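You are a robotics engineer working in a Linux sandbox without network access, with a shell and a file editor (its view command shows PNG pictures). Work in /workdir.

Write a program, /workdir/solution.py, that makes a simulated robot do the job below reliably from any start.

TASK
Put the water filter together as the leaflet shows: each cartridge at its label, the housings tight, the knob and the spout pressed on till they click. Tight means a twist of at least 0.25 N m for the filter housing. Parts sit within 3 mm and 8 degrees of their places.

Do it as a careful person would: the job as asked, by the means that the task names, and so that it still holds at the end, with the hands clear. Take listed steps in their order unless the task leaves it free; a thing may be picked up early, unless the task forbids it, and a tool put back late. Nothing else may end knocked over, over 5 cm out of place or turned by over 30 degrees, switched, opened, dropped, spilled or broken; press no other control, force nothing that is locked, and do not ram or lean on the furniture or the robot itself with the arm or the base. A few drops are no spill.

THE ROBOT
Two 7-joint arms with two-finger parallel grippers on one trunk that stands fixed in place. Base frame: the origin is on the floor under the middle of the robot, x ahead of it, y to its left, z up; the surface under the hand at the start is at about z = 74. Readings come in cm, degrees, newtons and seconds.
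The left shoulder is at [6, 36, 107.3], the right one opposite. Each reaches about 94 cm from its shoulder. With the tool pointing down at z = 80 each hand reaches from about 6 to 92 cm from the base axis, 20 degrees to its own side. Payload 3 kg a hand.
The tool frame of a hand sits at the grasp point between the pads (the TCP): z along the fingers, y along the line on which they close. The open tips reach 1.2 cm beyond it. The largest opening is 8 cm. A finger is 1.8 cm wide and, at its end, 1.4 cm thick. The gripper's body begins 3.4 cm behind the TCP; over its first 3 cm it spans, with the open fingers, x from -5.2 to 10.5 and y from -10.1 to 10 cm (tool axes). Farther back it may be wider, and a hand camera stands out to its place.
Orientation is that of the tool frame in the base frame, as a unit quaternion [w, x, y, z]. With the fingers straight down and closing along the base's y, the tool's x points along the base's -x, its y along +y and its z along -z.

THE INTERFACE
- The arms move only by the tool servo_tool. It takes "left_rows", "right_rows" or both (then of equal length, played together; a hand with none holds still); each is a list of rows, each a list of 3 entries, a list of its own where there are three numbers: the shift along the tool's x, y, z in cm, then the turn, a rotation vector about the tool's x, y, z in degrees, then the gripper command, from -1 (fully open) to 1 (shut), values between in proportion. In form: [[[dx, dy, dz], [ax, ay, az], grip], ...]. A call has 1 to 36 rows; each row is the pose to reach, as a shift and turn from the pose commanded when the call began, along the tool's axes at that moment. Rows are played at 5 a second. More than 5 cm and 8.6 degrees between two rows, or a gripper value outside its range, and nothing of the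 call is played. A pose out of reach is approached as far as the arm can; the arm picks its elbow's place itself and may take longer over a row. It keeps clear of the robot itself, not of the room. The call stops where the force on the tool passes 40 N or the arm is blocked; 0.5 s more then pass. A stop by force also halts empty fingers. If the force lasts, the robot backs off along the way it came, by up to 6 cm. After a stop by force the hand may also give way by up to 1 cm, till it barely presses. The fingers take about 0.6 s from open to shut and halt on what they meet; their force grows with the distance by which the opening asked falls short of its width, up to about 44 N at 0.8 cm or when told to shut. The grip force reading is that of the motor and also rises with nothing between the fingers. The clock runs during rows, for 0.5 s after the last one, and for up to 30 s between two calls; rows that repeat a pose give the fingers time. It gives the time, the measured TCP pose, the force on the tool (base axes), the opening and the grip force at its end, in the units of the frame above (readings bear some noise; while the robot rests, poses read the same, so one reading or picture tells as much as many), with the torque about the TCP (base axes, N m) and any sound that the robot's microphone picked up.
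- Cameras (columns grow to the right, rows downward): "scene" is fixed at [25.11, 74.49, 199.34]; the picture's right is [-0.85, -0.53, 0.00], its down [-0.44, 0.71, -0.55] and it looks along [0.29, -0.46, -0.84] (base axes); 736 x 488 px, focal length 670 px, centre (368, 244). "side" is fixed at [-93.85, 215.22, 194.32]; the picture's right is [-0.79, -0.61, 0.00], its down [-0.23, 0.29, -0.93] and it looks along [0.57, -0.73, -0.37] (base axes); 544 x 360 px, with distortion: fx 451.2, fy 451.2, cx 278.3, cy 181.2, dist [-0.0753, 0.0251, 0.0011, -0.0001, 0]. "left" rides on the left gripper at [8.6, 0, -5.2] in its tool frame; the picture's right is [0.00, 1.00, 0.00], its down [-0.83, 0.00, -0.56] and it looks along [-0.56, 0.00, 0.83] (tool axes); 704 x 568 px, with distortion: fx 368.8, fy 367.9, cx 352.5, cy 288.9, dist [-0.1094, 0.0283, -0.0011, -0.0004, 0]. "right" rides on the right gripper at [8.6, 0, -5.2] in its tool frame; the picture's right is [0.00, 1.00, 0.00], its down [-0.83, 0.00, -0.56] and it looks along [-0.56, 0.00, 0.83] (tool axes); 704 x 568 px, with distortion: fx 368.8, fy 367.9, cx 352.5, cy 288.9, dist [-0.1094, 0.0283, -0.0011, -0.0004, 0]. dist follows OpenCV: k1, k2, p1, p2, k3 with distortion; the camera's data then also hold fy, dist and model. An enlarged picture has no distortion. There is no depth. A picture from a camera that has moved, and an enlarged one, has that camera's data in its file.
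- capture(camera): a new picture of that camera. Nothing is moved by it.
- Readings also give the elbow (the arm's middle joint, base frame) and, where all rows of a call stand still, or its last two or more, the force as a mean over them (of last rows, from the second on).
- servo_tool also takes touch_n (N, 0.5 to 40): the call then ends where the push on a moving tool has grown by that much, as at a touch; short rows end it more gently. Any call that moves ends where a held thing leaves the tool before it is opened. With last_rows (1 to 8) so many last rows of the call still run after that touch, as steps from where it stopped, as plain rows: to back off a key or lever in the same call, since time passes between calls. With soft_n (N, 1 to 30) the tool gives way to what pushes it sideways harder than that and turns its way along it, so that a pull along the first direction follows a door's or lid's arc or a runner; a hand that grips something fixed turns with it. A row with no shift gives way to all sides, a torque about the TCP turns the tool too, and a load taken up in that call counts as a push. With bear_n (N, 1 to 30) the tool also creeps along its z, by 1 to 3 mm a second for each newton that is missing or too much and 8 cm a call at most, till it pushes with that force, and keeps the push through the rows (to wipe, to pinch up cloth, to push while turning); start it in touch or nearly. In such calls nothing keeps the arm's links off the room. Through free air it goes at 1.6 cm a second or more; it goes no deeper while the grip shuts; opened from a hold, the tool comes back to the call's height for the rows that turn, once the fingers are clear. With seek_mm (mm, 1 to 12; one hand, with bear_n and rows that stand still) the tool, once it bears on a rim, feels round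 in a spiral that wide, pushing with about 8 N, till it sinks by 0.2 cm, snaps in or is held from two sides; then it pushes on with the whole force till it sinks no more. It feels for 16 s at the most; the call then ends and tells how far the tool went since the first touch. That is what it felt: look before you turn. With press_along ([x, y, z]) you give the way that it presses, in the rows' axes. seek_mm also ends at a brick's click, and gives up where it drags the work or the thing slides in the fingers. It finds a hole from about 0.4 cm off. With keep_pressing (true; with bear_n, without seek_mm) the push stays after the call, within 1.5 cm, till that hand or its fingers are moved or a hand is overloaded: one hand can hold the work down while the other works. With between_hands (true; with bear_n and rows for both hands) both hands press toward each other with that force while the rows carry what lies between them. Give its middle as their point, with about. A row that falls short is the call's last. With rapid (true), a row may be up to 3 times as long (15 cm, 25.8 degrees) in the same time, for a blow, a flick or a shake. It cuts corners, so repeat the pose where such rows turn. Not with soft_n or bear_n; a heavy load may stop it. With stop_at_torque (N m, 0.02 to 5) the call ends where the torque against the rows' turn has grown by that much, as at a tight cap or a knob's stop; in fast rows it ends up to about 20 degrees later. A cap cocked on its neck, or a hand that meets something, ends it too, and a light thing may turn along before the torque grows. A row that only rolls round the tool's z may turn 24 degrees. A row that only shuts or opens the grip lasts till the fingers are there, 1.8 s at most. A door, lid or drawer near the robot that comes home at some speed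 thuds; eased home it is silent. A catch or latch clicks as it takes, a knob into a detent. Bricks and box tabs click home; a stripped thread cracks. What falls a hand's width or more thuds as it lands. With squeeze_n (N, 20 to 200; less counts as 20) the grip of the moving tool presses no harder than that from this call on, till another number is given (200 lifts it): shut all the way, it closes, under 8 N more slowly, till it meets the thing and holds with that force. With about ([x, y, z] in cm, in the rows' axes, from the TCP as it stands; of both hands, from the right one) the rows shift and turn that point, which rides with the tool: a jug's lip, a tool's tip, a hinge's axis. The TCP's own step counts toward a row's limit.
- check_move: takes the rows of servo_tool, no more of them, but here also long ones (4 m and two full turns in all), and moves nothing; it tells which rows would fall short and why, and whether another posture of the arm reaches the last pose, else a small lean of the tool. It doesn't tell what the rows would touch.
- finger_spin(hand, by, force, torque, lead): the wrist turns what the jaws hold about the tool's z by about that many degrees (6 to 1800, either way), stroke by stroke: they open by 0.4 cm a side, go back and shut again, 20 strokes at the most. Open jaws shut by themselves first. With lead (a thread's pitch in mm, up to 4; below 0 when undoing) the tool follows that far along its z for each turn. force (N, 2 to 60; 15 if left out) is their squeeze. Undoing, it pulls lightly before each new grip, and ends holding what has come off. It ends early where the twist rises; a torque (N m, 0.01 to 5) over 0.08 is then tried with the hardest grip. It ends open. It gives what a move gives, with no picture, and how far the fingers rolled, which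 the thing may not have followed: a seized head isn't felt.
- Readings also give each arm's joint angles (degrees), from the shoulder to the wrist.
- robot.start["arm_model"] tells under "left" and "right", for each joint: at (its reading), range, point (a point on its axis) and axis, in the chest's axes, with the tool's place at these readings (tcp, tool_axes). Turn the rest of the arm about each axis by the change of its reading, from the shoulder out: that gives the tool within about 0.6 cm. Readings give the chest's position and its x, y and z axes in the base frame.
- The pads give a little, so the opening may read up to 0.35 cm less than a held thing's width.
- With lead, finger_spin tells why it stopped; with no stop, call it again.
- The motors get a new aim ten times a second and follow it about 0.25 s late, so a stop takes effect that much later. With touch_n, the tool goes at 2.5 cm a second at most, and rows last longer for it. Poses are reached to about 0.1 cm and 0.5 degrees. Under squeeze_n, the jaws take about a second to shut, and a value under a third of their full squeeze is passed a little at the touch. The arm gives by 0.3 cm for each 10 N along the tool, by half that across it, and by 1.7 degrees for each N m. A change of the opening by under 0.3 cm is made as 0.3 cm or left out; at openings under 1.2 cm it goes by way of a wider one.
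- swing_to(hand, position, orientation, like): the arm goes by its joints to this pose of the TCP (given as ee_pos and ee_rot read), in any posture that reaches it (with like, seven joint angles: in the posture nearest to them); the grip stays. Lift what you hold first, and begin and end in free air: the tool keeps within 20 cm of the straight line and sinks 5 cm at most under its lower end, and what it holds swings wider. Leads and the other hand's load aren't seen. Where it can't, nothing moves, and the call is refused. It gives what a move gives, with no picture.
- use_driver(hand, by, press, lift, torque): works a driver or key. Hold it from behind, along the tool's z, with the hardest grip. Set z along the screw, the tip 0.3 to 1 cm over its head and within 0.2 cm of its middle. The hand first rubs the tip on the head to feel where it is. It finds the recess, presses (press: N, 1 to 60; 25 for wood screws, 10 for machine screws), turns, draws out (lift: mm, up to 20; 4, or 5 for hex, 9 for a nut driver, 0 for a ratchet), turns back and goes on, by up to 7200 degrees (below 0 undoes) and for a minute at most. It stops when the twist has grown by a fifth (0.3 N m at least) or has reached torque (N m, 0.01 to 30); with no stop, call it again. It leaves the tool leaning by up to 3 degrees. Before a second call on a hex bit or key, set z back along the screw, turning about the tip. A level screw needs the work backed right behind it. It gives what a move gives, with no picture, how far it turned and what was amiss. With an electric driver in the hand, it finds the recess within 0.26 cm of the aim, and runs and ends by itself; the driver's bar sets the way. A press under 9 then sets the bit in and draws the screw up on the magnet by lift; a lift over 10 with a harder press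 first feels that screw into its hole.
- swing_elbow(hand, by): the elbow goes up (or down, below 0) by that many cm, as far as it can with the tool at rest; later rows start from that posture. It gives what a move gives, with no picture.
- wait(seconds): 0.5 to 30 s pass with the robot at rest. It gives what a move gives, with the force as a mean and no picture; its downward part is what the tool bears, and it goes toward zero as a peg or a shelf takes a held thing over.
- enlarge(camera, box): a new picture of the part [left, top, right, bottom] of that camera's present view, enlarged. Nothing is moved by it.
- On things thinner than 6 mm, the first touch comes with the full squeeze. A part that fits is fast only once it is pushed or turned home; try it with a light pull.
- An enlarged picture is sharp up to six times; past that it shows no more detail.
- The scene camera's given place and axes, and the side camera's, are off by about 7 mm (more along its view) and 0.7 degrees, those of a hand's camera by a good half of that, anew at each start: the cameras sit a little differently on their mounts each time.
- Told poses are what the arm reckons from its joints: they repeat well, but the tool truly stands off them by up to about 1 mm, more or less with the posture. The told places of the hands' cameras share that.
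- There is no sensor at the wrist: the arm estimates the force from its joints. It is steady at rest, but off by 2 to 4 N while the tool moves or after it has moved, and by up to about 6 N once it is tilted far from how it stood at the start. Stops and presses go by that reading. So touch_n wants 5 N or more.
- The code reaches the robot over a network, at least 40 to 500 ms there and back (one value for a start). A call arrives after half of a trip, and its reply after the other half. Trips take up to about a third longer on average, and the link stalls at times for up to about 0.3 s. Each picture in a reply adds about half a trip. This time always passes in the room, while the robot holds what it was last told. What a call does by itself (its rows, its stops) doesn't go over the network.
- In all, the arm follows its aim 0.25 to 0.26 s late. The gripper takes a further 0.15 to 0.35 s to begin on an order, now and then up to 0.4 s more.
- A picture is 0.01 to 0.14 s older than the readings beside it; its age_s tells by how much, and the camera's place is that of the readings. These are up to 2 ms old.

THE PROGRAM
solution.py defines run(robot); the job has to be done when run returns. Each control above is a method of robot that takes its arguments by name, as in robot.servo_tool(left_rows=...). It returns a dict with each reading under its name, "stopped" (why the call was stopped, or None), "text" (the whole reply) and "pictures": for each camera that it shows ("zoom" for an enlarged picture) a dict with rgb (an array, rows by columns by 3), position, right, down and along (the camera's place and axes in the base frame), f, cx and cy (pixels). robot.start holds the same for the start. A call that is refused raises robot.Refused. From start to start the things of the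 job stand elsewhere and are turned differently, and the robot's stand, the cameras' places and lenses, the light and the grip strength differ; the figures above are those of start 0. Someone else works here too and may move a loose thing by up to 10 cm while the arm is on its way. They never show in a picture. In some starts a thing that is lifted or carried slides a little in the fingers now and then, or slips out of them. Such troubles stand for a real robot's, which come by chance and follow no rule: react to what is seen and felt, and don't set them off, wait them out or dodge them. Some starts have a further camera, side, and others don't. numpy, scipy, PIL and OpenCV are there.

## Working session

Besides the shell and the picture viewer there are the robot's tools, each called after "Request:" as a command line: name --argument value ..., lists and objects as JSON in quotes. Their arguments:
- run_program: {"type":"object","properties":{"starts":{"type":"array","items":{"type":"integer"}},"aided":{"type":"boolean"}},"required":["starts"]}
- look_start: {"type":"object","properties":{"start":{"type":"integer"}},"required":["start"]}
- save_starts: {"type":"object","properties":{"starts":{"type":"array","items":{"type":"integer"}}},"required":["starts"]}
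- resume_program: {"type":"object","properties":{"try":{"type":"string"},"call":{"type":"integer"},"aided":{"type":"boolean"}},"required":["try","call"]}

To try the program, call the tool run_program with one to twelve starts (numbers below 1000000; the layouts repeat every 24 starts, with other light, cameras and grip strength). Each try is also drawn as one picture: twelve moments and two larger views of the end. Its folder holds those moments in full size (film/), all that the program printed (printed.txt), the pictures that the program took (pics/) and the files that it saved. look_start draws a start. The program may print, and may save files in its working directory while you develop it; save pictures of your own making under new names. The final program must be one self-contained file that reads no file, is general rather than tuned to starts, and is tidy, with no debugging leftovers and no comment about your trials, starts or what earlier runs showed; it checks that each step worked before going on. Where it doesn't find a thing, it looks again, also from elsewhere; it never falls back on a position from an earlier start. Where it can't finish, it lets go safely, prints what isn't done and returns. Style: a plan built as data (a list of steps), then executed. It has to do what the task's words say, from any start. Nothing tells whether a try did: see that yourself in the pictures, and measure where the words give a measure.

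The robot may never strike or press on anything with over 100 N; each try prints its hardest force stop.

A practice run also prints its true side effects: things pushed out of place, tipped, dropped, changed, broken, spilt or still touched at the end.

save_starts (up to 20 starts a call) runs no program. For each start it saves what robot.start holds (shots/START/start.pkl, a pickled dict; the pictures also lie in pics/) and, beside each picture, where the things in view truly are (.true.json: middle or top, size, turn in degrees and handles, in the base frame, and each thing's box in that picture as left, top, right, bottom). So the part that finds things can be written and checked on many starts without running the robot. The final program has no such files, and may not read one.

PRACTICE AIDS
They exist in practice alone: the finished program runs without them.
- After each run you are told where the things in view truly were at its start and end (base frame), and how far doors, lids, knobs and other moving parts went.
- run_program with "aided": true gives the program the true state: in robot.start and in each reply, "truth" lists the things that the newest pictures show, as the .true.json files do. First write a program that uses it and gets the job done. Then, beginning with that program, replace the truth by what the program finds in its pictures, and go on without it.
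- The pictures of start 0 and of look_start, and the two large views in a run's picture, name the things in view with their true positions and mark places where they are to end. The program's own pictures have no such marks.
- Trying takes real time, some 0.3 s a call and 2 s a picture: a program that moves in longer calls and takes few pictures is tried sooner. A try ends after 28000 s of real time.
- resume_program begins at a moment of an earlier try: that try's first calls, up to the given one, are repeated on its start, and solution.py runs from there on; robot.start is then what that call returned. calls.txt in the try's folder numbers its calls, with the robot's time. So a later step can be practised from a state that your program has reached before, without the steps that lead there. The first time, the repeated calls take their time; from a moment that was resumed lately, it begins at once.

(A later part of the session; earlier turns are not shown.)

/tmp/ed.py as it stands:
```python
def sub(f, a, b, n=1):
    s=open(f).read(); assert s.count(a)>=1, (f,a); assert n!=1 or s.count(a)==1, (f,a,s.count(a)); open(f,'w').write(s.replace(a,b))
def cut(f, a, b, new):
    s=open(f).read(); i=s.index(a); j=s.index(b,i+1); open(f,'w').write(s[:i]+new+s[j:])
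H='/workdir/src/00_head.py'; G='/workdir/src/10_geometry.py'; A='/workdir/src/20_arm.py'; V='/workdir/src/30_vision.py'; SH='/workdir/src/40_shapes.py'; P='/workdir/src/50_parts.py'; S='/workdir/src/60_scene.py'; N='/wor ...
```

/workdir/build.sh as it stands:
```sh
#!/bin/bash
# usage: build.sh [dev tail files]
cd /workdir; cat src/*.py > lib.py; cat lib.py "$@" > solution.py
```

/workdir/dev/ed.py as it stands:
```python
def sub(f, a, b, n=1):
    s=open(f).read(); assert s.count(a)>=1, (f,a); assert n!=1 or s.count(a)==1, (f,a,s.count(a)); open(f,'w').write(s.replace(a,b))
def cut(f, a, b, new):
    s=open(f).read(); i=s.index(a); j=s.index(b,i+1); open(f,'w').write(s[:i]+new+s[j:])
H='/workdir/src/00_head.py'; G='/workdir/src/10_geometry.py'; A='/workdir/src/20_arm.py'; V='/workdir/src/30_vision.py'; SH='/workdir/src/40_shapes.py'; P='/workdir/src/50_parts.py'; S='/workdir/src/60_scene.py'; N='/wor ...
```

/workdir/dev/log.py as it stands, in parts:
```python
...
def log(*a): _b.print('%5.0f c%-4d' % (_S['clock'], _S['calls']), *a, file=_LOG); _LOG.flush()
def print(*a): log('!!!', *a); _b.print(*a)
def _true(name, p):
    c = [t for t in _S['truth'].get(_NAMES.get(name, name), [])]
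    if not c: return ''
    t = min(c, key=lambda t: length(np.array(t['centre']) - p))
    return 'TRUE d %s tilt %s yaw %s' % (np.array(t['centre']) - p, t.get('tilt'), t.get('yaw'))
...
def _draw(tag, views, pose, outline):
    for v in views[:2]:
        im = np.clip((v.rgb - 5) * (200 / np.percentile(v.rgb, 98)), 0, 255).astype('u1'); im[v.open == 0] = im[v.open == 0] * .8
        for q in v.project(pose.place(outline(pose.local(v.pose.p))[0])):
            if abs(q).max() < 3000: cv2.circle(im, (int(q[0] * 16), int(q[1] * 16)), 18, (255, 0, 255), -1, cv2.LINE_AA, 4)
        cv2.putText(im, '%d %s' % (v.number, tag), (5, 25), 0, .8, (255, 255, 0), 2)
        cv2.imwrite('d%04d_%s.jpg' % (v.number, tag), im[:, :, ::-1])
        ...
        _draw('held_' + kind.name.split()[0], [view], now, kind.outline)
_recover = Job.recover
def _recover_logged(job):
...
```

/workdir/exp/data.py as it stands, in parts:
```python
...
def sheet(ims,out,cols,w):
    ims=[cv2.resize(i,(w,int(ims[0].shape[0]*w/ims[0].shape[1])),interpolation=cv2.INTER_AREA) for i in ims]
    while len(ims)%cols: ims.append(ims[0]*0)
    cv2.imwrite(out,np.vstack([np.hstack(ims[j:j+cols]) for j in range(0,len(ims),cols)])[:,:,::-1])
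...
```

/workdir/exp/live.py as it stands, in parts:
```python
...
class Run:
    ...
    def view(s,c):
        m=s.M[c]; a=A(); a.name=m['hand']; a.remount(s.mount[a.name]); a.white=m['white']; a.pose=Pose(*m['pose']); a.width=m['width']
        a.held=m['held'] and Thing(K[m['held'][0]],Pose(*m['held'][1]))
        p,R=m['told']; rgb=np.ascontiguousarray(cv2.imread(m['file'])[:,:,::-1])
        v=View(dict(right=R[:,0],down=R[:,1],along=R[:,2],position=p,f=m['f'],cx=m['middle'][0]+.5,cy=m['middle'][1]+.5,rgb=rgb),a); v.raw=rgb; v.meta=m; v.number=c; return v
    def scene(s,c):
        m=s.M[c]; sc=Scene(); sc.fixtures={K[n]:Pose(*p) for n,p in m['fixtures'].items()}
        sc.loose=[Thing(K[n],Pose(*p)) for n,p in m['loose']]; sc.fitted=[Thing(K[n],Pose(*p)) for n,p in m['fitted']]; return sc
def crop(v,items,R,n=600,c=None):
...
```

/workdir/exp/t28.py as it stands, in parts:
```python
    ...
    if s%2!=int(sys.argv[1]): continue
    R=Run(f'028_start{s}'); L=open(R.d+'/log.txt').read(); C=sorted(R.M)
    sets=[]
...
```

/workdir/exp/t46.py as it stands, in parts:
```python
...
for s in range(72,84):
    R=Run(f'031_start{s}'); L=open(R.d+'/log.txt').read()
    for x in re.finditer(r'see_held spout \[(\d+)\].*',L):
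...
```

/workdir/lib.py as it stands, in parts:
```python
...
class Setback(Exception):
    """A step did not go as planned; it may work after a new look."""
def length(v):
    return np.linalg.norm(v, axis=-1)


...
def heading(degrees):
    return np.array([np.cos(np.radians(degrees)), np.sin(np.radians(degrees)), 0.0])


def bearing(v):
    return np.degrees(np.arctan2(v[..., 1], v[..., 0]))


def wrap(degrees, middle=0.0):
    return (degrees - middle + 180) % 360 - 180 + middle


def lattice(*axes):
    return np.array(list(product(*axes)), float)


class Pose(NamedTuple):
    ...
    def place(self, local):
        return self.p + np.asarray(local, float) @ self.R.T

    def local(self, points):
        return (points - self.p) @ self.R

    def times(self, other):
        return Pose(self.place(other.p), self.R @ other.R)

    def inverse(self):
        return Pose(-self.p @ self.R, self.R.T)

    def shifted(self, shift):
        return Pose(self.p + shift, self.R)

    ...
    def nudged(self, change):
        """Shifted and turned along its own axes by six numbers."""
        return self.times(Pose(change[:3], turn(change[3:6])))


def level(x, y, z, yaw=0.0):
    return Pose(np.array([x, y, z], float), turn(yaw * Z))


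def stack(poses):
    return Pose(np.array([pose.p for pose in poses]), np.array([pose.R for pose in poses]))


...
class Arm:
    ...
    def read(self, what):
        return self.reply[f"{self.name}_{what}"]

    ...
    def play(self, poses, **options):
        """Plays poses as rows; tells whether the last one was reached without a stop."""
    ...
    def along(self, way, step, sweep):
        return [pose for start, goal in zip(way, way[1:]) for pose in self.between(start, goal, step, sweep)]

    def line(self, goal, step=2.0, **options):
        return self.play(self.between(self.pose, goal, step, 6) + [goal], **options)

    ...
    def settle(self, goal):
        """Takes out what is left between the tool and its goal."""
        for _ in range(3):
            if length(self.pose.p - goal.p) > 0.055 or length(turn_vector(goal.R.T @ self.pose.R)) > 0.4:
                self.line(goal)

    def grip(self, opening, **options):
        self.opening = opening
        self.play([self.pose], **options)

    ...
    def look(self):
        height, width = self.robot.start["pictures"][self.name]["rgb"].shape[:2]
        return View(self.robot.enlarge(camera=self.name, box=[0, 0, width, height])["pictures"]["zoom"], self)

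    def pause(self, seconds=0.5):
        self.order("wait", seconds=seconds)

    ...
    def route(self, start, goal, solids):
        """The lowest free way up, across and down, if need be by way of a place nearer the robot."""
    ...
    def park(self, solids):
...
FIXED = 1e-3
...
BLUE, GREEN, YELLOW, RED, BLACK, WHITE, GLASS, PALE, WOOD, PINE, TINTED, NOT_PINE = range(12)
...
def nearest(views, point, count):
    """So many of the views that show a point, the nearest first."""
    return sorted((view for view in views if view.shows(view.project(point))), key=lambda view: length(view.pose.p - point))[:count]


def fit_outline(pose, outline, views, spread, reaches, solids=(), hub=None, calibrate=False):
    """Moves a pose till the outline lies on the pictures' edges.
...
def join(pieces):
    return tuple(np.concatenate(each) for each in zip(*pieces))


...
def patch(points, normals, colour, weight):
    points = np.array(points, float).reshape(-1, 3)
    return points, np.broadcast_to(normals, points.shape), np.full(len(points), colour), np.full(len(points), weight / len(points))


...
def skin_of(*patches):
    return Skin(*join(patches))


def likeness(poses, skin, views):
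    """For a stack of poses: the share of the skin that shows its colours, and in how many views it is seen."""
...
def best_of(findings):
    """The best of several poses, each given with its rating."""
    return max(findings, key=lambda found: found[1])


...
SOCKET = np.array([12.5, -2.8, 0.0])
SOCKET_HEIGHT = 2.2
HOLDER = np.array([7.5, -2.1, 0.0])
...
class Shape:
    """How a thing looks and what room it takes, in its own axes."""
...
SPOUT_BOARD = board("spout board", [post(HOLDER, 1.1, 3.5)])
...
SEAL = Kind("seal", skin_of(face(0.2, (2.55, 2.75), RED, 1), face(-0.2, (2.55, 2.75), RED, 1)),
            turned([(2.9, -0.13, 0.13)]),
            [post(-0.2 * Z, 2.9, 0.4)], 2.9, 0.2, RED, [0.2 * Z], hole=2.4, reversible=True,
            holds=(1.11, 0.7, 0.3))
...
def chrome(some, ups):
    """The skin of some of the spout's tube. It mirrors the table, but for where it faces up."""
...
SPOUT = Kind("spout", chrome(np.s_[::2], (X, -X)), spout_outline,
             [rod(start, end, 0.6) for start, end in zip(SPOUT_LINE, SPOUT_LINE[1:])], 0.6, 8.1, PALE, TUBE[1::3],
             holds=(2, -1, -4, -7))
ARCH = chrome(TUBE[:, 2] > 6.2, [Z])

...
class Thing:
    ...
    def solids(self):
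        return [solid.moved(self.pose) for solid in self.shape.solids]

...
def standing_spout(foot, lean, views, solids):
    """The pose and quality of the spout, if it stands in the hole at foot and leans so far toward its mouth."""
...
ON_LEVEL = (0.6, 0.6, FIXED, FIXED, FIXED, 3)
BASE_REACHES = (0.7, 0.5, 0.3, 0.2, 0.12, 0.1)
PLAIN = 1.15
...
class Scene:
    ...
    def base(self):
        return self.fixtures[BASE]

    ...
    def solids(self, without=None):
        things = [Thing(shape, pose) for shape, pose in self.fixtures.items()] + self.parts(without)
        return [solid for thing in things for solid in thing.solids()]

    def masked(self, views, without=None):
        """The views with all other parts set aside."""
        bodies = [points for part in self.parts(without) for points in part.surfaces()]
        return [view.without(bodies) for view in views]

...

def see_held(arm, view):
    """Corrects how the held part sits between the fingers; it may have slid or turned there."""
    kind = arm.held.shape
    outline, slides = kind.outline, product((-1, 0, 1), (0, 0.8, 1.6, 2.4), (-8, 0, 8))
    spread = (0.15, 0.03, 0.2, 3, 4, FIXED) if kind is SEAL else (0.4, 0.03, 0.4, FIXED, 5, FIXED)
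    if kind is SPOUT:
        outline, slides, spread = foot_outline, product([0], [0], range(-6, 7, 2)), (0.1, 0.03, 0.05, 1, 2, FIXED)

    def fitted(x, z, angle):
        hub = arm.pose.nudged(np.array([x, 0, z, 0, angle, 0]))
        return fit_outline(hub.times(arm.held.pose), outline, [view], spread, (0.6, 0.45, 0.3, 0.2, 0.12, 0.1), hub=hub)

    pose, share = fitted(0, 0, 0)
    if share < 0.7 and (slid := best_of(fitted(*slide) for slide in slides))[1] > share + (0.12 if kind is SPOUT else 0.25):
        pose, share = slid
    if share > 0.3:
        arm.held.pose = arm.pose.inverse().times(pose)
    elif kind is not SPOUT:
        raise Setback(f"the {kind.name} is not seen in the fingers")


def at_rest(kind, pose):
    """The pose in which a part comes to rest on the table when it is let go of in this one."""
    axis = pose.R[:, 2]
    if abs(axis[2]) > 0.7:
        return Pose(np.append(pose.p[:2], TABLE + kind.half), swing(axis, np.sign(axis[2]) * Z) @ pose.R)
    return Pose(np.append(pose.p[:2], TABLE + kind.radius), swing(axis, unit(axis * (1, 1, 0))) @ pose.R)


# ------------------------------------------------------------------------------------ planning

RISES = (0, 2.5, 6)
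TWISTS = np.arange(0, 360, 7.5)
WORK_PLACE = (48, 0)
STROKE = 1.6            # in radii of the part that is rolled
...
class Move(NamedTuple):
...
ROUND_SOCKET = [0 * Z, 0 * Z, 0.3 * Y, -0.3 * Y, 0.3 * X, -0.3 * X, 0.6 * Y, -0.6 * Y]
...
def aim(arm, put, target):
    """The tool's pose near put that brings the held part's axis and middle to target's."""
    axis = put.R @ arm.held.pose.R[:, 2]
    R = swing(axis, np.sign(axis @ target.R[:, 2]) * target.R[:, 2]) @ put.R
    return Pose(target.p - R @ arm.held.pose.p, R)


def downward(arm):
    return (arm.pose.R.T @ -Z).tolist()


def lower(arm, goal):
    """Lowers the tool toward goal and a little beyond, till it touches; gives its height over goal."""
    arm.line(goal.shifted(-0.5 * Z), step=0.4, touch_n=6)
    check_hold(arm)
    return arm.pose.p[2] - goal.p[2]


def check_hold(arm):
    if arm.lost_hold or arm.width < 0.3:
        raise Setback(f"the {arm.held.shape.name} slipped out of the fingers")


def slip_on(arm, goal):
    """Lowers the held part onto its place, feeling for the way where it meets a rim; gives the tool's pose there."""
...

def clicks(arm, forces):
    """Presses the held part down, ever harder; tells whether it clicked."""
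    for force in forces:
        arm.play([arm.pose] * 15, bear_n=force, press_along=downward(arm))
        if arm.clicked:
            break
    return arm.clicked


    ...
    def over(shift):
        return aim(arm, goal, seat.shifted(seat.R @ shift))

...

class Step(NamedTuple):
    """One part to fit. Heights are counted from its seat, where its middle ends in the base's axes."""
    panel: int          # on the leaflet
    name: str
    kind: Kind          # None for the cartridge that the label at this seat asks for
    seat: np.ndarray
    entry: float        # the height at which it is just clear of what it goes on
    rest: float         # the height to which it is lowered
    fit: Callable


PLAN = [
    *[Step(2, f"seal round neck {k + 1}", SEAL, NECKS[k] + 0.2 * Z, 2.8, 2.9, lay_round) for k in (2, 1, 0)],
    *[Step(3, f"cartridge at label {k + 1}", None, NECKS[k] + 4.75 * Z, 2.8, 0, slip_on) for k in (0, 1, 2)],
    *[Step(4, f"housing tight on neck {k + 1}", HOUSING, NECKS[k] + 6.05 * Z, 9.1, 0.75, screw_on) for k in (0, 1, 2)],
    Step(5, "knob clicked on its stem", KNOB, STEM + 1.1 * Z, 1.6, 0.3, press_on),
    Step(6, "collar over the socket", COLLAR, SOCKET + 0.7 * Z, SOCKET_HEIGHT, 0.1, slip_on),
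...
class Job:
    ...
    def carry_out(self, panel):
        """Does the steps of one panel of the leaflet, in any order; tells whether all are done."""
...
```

View /workdir/v/a.png

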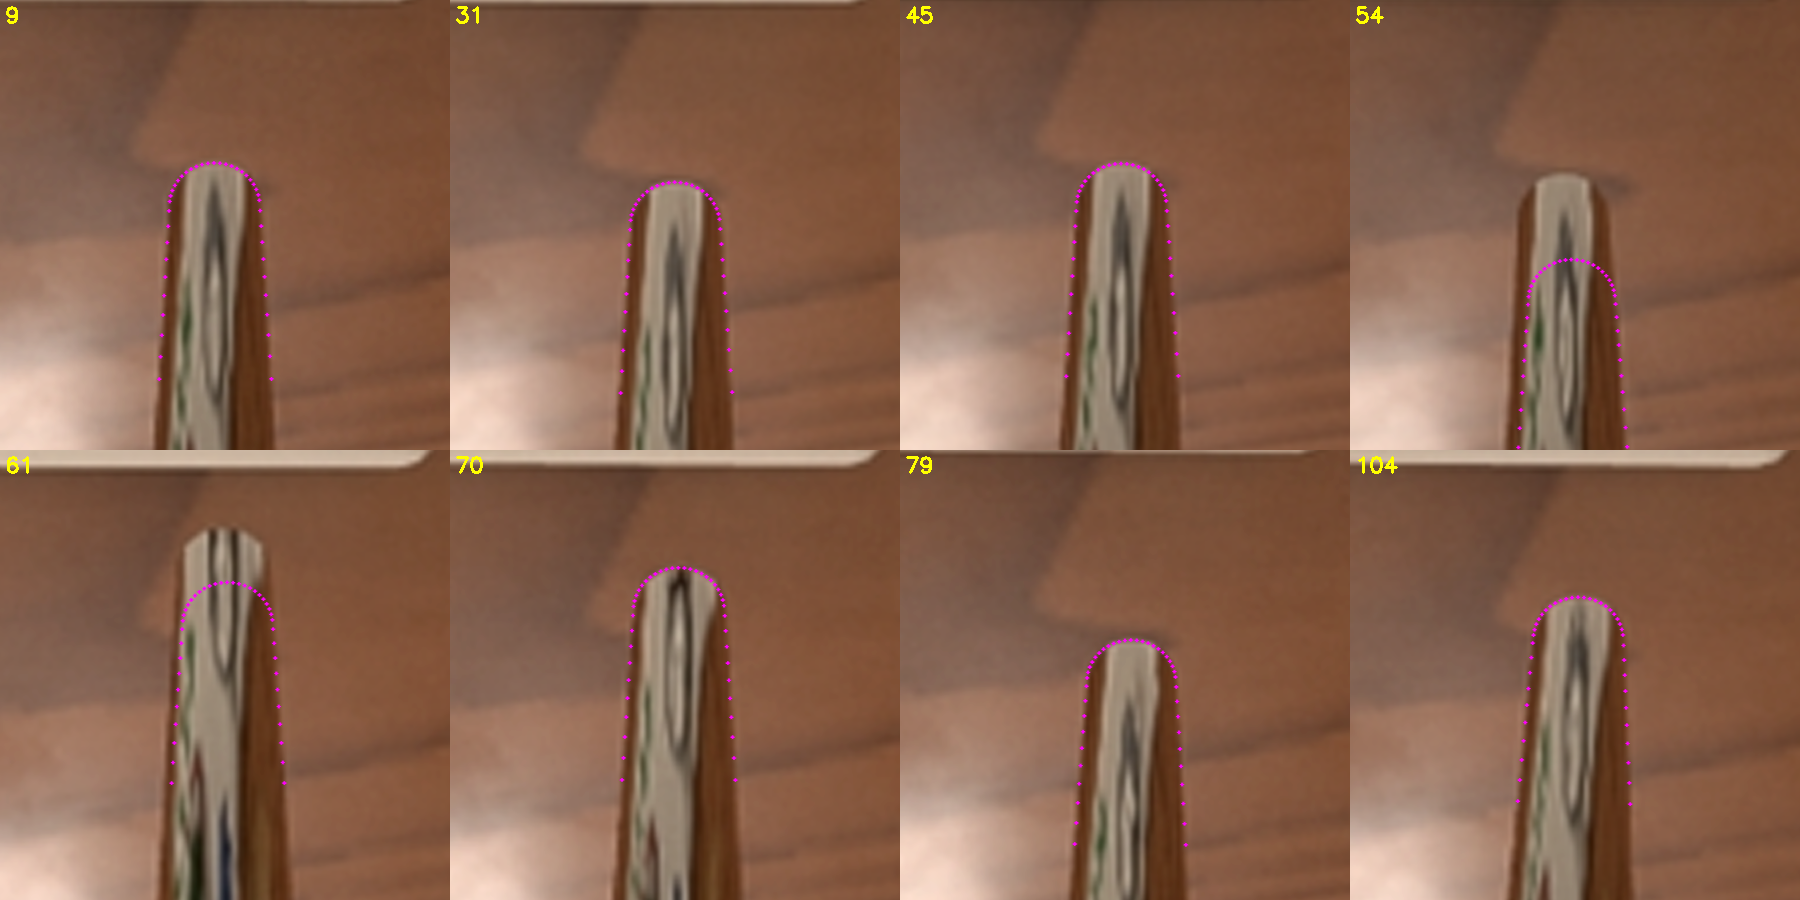

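```bash
cd /workdir && export OMP_NUM_THREADS=1 OPENBLAS_NUM_THREADS=1 && cat > /tmp/e3.py <<'E'
exec(open('/workdir/dev/ed.py').read())
cut(S,"def see_held(arm, view):","def at_rest",'''def see_held(arm, view):
    """Corrects how the held part sits between the fingers; it may have slid there."""
    kind = arm.held.shape
    spread = {SEAL: (0.15, 0.03, 0.2, 3, 4, FIXED), SPOUT: IN_FINGERS}.get(kind, (0.4, 0.03, 0.4, FIXED, 5, FIXED))

    def fitted(x, z, angle):
        hub = arm.pose.nudged(np.array([x, 0, z, 0, angle, 0]))
        return fit_outline(hub.times(arm.held.pose), kind.outline, [view], spread, (0.6, 0.45, 0.3, 0.2, 0.12, 0.1), hub=hub)

    pose, share = fitted(0, 0, 0)
    if share < 0.7 and kind is not SPOUT:
        slid = best_of(fitted(*slide) for slide in product((-1, 0, 1), (0, 0.8, 1.6, 2.4), (-8, 0, 8)))
        if slid[1] > share + 0.25:
            pose, share = slid
    if share > 0.3:
        arm.held.pose = arm.pose.inverse().times(pose)
    elif kind is not SPOUT:
        raise Setback(f"the {kind.name} is not seen in the fingers")


def see_foot(arm, view):
    """Corrects how the spout hangs in the fingers, by its foot as it shows against the table."""
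    def fitted(sideways, forward):
        hub = arm.pose.nudged(np.array([0, 0, 0, sideways, forward, 0]))
        pose, share = fit_outline(hub.times(arm.held.pose), foot_outline, [view], IN_FINGERS, (0.25, 0.15, 0.1, 0.08), hub=hub)
        return pose, share + likeness(stack([pose]), FOOT, [view])[0][0]

    pose, quality = best_of(fitted(*turns) for turns in product((-1.2, -0.6, 0, 0.6, 1.2), np.arange(-7, 7.1, 1)))
    if quality > 1:
        arm.held.pose = arm.pose.inverse().times(pose)
    return quality


''')
sub(S,"BASE_REACHES =","IN_FINGERS = (0.1, 0.03, 0.05, 1, 2, FIXED)\nBASE_REACHES =")
sub(P,"ARCH = chrome(","FOOT = skin_of(*[patch(lattice((-0.2, 0, 0.2), (0.6,), heights), Y, colour, 1)\n                 for heights, colour in (((-7.7, -7.2, -6.5), PALE), ((-8.7, -9.3, -10), WOOD))])\nARCH = chrome(")
sub(F,'''        check_hold(arm)
        see_held(arm, arm.look())
        arm.line(over(shift + 5.5''','''        check_hold(arm)
        see_foot(arm, arm.look())
        arm.line(over(shift + 5.5''')
E
python /tmp/e3.py; ./build.sh; cat > exp/t47.py <<'E'
import sys; sys.path.insert(0,'/workdir/exp')
from live import *
R=Run(sys.argv[1]); ims=[]; FO=Shape('f',None,foot_outline,[])
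for c in map(int,sys.argv[2:]):
    v=R.view(c); p0=v.arm.pose.times(v.arm.held.pose); q=see_foot(v.arm,v); p=v.arm.pose.times(v.arm.held.pose); t=R.M[c]['truth'].get('swivel spout')
    print(c,'%.2f'%q,likeness(stack([p]),FOOT,[v])[0],t and np.array(t[0]['centre'])-p.place((0,-3.6,0)),p.place(-8.1*Z)-p0.place(-8.1*Z))
    ims.append(crop(v,[(FO,p)],2.2,360,c=p0.place((0,0,-7.6))))
sheet(ims,'v/a.png',5,360)
E
time python exp/t47.py 035_start80 9 15 22 31 37 45 54 61 70 79 86 93 99 104
```

```text
9 1.53 [0.74] [ 0.02  0.07 -0.02] [0.08 0.14 0.  ]
15 1.53 [0.73] [ 0.08  0.04 -0.01] [-0.04 -0.04 -0.  ]
22 1.51 [0.72] [ 0.09  0.02 -0.05] [-0.09  0.01 -0.  ]
31 1.53 [0.73] [ 0.05  0.09 -0.01] [-0.2   0.03 -0.  ]
37 1.54 [0.75] [0.03 0.01 0.05] [-0.02 -0.02  0.  ]
45 1.52 [0.74] [ 0.09  0.04 -0.08] [0.07 0.04 0.  ]
54 1.49 [0.7] [0.09 0.03 0.04] [-0.06  0.18  0.  ]
61 1.55 [0.81] [0.08 0.06 0.02] [ 1.22 -0.24  0.09]
70 1.50 [0.79] [0.06 0.04 0.06] [ 0.7  -0.15  0.04]
79 1.52 [0.73] [0.04 0.02 0.01] [-0.32 -0.03 -0.01]
86 1.55 [0.75] [-0.   -0.05 -0.01] [-0.16 -0.06 -0.  ]
93 1.55 [0.75] [ 0.08 -0.03  0.03] [-0.22 -0.02 -0.  ]
99 1.56 [0.78] [ 0.05 -0.05  0.02] [-0.06  0.    0.  ]
104 1.56 [0.78] [ 0.03 -0.12  0.01] [ 0.3  -0.08  0.02]
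real	0m6.222s
user	0m6.047s
sys	0m0.200s
```

View /workdir/v/a.png

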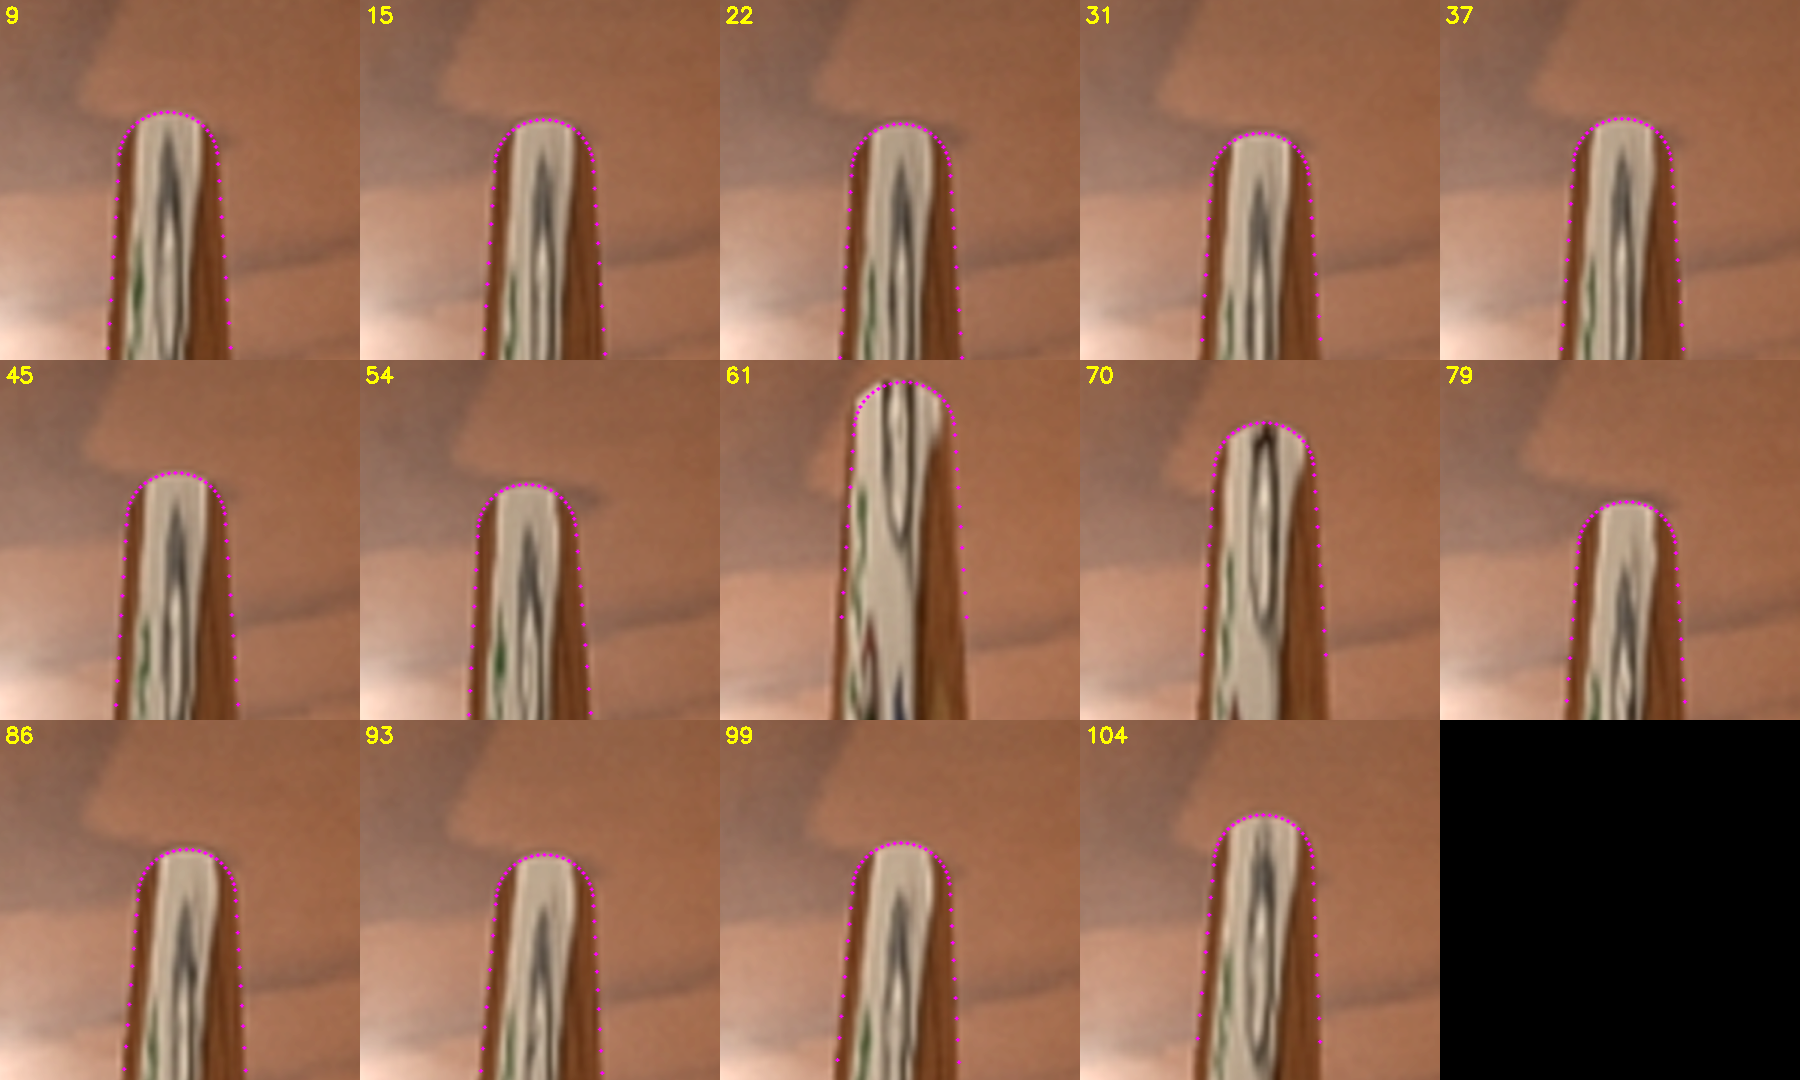

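```bash
cd /workdir && export OMP_NUM_THREADS=1 OPENBLAS_NUM_THREADS=1 && cat > /tmp/e4.py <<'E'
exec(open('/workdir/dev/ed.py').read())
sub(S,"        arm.held.pose = arm.pose.inverse().times(pose)\n    return quality\n","        arm.held.pose = arm.pose.inverse().times(pose)\n")
cut(F,"def clicks(arm, forces):","class Step(",'''def clicks(arm, force):
    """Presses the held part down; tells whether it has clicked."""
    arm.play([arm.pose] * 15, bear_n=force, press_along=downward(arm))
    return arm.clicked


def press_on(arm, goal):
    arm.clicked = False
    slip_on(arm, goal)
    if not (clicks(arm, 25) or clicks(arm, 30)):
        raise Setback("the knob does not click")


def press_in(arm, goal):
    """Presses the spout into its socket at goal, or at one place after another round it, till it clicks.

    Its foot mirrors the socket, so it is looked at over the table. That picture doesn't tell a
    slide along the shank from a turn; the height at which the foot meets the socket's rim does.
    """
    arm.clicked, seat = False, goal.times(arm.held.pose)

    def over(shift):
        return aim(arm, goal, seat.shifted(seat.R @ shift))

    def height():
        return arm.pose.times(arm.held.pose).p[2] - seat.p[2]

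    for shift in ROUND_SOCKET:
        arm.play(arm.along([arm.pose, over(5.5 * Z), over(5.5 * Z - 5 * Y)], 1.5, 6))
        check_hold(arm)
        see_foot(arm, arm.look())
        arm.line(over(shift + 5.5 * Z), step=1.5)
        arm.settle(over(shift + 5.5 * Z))
        lower(arm, over(shift))
        if clicks(arm, 25) or height() < 1 and clicks(arm, 30):
            return
        slide = height() - SOCKET_HEIGHT - 0.1
        if height() > 1 and abs(slide) > 0.4:
            arm.held.pose = arm.held.pose.nudged(np.r_[-slide * Z, 0 * Z])
    raise Setback("the spout does not click")


''')
L='/workdir/dev/log.py'
sub(L,"_recover = Job.recover",'''_see_foot = see_foot
def see_foot(arm, view):
    was = arm.pose.times(arm.held.pose); _see_foot(arm, view); now = arm.pose.times(arm.held.pose)
    log('  see_foot', [view.number], 'share %.2f like %.2f' % (fit_outline.plain(now, foot_outline, [view], [FIXED] * 6, (0.08,))[1], likeness(stack([now]), FOOT, [view])[0][0]), 'moved', now.place(-8.1 * Z) - was.place(-8.1 * Z), _true('spout', now.place((0, -3.6, 0))))
    _draw('foot', [view], now, foot_outline)
_recover = Job.recover''')
E
python /tmp/e4.py; ./build.sh; cat > exp/t48.py <<'E'
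import sys; sys.path.insert(0,'/workdir/exp')
from live import *
import re,time
runs=[f'031_start{s}' for s in (73,80,81,83,72,74)]+[f'028_start{s}' for s in range(24,36)]
for name in runs[int(sys.argv[1])::2]:
    R=Run(name); L=open(R.d+'/log.txt').read(); C=sorted(R.M); sets=[]
    for x in re.finditer(r'(?:standing_spout 0|fit judged_spout spout|fit check_seat spout) \[(\d+), (\d+)(, \d+)?\]',L):
        k=C.index(int(x[1])); cs=tuple(C[k:k+12] if x[3] else (int(x[1]),int(x[2])))
        if cs not in sets and cs[0]>30: sets.append(cs)
    for cs in sets[-6:] if '031' in name else sets[-3:]:
        c=cs[-1]; vs=[R.view(c) for c in cs]; sc=R.scene(c); t=R.M[c]['truth']['swivel spout'][0]
        sc.loose=[p for p in sc.loose if p.shape is not SPOUT]; sc.fitted=[p for p in sc.fitted if p.shape is not SPOUT]
        mv=sc.masked(vs); out=[]; t0=time.time()
        for foot,lean in ((sc.fixtures[SPOUT_BOARD].place(HOLDER),0), (sc.base.place(SOCKET),3)):
            p,q=standing_spout(foot,lean,mv,sc.solids()); lk=likeness(stack([p]),ARCH,nearest(mv,foot+8*Z,5))[0][0]
            e=np.array(t['centre'])-p.place((0,-3.6,0)); there=abs(length((np.array(t['centre'])-foot)[:2])-3.8)<.8 and t['tilt']<10
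            out.append('%s q %.2f lk %.2f %s'%('T' if there else 'f',q,lk,'e %.1f y %.0f'%(length(e),wrap(t['yaw']-bearing(p.R[:,0]))) if there else ''))
        print(name[-2:],len(cs),cs[0],' | '.join(out),"%.0fs"%(time.time()-t0),flush=True)
E
(python exp/t48.py 0 > v/o0.txt & python exp/t48.py 1 > v/o1.txt; wait); cat v/o0.txt v/o1.txt
```

```text
73 12 286 T q 1.39 lk 0.85 e 0.2 y 1 | f q 0.85 lk 0.61  9s
81 2 650 T q 0.93 lk 0.62 e 0.6 y -20 | f q 0.12 lk 0.00  2s
81 12 659 T q 1.50 lk 0.87 e 0.2 y 1 | f q 0.70 lk 0.50  12s
81 2 691 T q 1.54 lk 0.88 e 0.2 y -0 | f q 0.12 lk 0.00  2s
72 12 632 T q 1.54 lk 0.92 e 0.1 y 0 | f q 0.93 lk 0.69  14s
72 12 691 T q 1.53 lk 0.91 e 0.1 y 1 | f q 0.93 lk 0.69  14s
72 12 834 T q 1.53 lk 0.91 e 0.1 y 1 | f q 0.99 lk 0.70  14s
72 12 883 T q 1.53 lk 0.91 e 0.1 y 1 | f q 0.96 lk 0.68  13s
72 12 935 T q 1.53 lk 0.91 e 0.1 y 1 | f q 0.97 lk 0.68  13s
72 2 1049 T q 1.42 lk 0.88 e 0.1 y -1 | f q 0.12 lk 0.00  2s
24 12 400 T q 1.46 lk 0.93 e 0.1 y -1 | f q 0.89 lk 0.65  14s
24 2 761 T q 1.42 lk 0.89 e 0.1 y 0 | f q 0.12 lk 0.00  3s
24 2 788 f q 0.41 lk 0.25  | T q 1.05 lk 0.71 e 0.4 y -6 3s
26 12 401 T q 1.54 lk 0.93 e 0.2 y 0 | f q 0.83 lk 0.59  14s
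26 2 757 T q 1.58 lk 0.88 e 0.2 y -0 | f q 0.12 lk 0.00  3s
26 2 789 f q 0.58 lk 0.43  | T q 1.11 lk 0.72 e 0.6 y -4 2s
28 12 931 f q 0.60 lk 0.36  | f q 0.79 lk 0.59  15s
28 12 975 f q 0.62 lk 0.39  | f q 0.79 lk 0.57  13s
28 12 1018 f q 0.61 lk 0.36  | f q 0.79 lk 0.58  13s
30 12 398 T q 1.42 lk 0.85 e 0.2 y 2 | f q 0.87 lk 0.57  12s
30 2 653 T q 1.42 lk 0.90 e 0.1 y 1 | f q 0.58 lk 0.08  4s
30 2 679 f q 0.58 lk 0.41  | T q 1.07 lk 0.60 e 0.6 y 3 2s
32 12 1024 T q 1.60 lk 0.92 e 0.2 y 1 | f q 0.95 lk 0.67  12s
32 12 1068 T q 1.58 lk 0.93 e 0.2 y 1 | f q 1.02 lk 0.72  13s
32 12 1111 T q 1.60 lk 0.93 e 0.2 y 1 | f q 0.95 lk 0.63  13s
34 12 602 T q 1.44 lk 0.95 e 0.1 y 1 | f q 0.76 lk 0.51  11s
34 2 672 T q 1.44 lk 0.91 e 0.1 y 1 | f q 0.12 lk 0.00  2s
34 2 701 f q 0.75 lk 0.55  | T q 1.03 lk 0.64 e 5.7 y -101 2s
80 12 264 T q 1.58 lk 0.92 e 0.1 y 1 | f q 0.97 lk 0.68  13s
80 12 452 T q 1.56 lk 0.90 e 0.1 y 1 | f q 0.96 lk 0.65  12s
80 2 763 T q 1.46 lk 0.83 e 0.1 y 0 | f q 0.43 lk 0.00  3s
80 12 822 f q 0.64 lk 0.44  | f q 0.92 lk 0.70  12s
80 2 869 f q 0.12 lk 0.00  | f q 0.12 lk 0.00  2s
83 12 1164 f q 0.59 lk 0.37  | T q 1.42 lk 0.84 e 0.1 y 1 16s
83 2 1202 f q 0.52 lk 0.36  | T q 1.28 lk 0.64 e 0.1 y 0 4s
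83 12 1211 f q 0.58 lk 0.37  | T q 1.45 lk 0.84 e 0.1 y 1 15s
83 2 1249 f q 0.52 lk 0.36  | T q 1.26 lk 0.65 e 0.1 y -0 5s
83 12 1258 f q 0.58 lk 0.37  | T q 1.41 lk 0.84 e 0.1 y 1 13s
83 2 1296 f q 0.53 lk 0.36  | T q 1.32 lk 0.64 e 0.1 y -0 6s
74 12 287 T q 1.52 lk 0.91 e 0.1 y 1 | f q 0.87 lk 0.56  15s
74 2 731 T q 1.58 lk 0.87 e 0.1 y -0 | f q 0.12 lk 0.00  2s
25 2 1345 T q 1.48 lk 0.90 e 0.2 y -1 | f q 0.12 lk 0.00  2s
25 12 1362 T q 1.49 lk 0.95 e 0.2 y 1 | f q 0.76 lk 0.54  15s
25 2 1397 T q 1.48 lk 0.90 e 0.2 y -1 | f q 0.12 lk 0.00  2s
29 12 834 T q 1.49 lk 0.92 e 0.2 y 1 | f q 0.79 lk 0.52  12s
29 12 877 T q 1.51 lk 0.93 e 0.2 y 1 | f q 0.78 lk 0.54  13s
29 12 928 T q 1.48 lk 0.92 e 0.2 y 1 | f q 0.76 lk 0.53  13s
31 12 161 T q 1.49 lk 0.89 e 0.2 y 2 | f q 0.94 lk 0.67  14s
31 2 747 T q 1.54 lk 0.88 e 0.1 y -2 | f q 0.12 lk 0.00  2s
31 2 776 f q 0.45 lk 0.29  | T q 1.02 lk 0.70 e 0.6 y -2 3s
33 12 531 T q 1.52 lk 0.91 e 0.2 y 1 | f q 0.80 lk 0.57  13s
33 2 793 T q 1.51 lk 0.89 e 0.1 y -1 | f q 0.12 lk 0.00  2s
33 2 826 f q 0.64 lk 0.48  | T q 1.05 lk 0.62 e 0.7 y -4 3s
35 12 432 T q 1.51 lk 0.92 e 0.2 y 0 | f q 0.88 lk 0.64  13s
35 2 781 T q 1.41 lk 0.89 e 0.1 y 1 | f q 0.12 lk 0.00  2s
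35 2 806 f q 0.33 lk 0.15  | T q 1.05 lk 0.63 e 0.5 y 4 3s
```

```bash
cd /workdir && cat > dev/t_spout.py <<'E'
# spout only, with injected faults
_key = lambda robot: int(abs(robot.start['right_ee_pos'][0]) * 1000) + int(robot.start['pictures']['scene']['rgb'][:8].sum())
def _run(robot):
    rng = np.random.default_rng(_key(robot)); todo = [['slide'], ['slide'], ['off'], ['drop']][rng.integers(4)]
    line_up = Job.line_up
    def faulty(job, arm, put, step):
        if 'drop' in todo:
            todo.remove('drop')
            goal = job.scene.base.times(aim(arm, put, level(*step.seat + 5.7 * Z)))
            poses = arm.along([arm.pose] + arm.route(arm.pose, goal, job.scene.solids()), 2.5, 7.5)
            arm.play(poses[:rng.integers(3, len(poses))])
            o = arm.opening; arm.grip(arm.width + .6); arm.pause(1); arm.grip(o); log('######## DROP', job.scene.base.local(arm.pose.p))
        if 'slide' in todo:
            todo.remove('slide'); s = rng.uniform(.7, 2.2); arm.held.pose = arm.held.pose.nudged(np.r_[s * Z, 0 * Z]); log('######## SLIDE', s)
        goal = line_up(job, arm, put, step)
        if 'off' in todo:
            todo.remove('off'); goal = goal.shifted(.4 * heading(rng.uniform(0, 360))); log('######## OFF')
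        return goal
    Job.line_up = faulty
    job = Job(robot); log('MODE', todo); log('RESULT', job.carry_out(PLAN[11:]))
    t = _S['truth']['swivel spout'][0]; log('FINAL', job.scene.base.local(np.array(t['centre'])), t['yaw'], _S['truth']['filter base'][0]['yaw'])
    for arm in job.arms: arm.park(job.scene.solids())
SETBACKS = 4
E
./build.sh dev/log.py dev/t_spout.py
```

```text
(no output)
```

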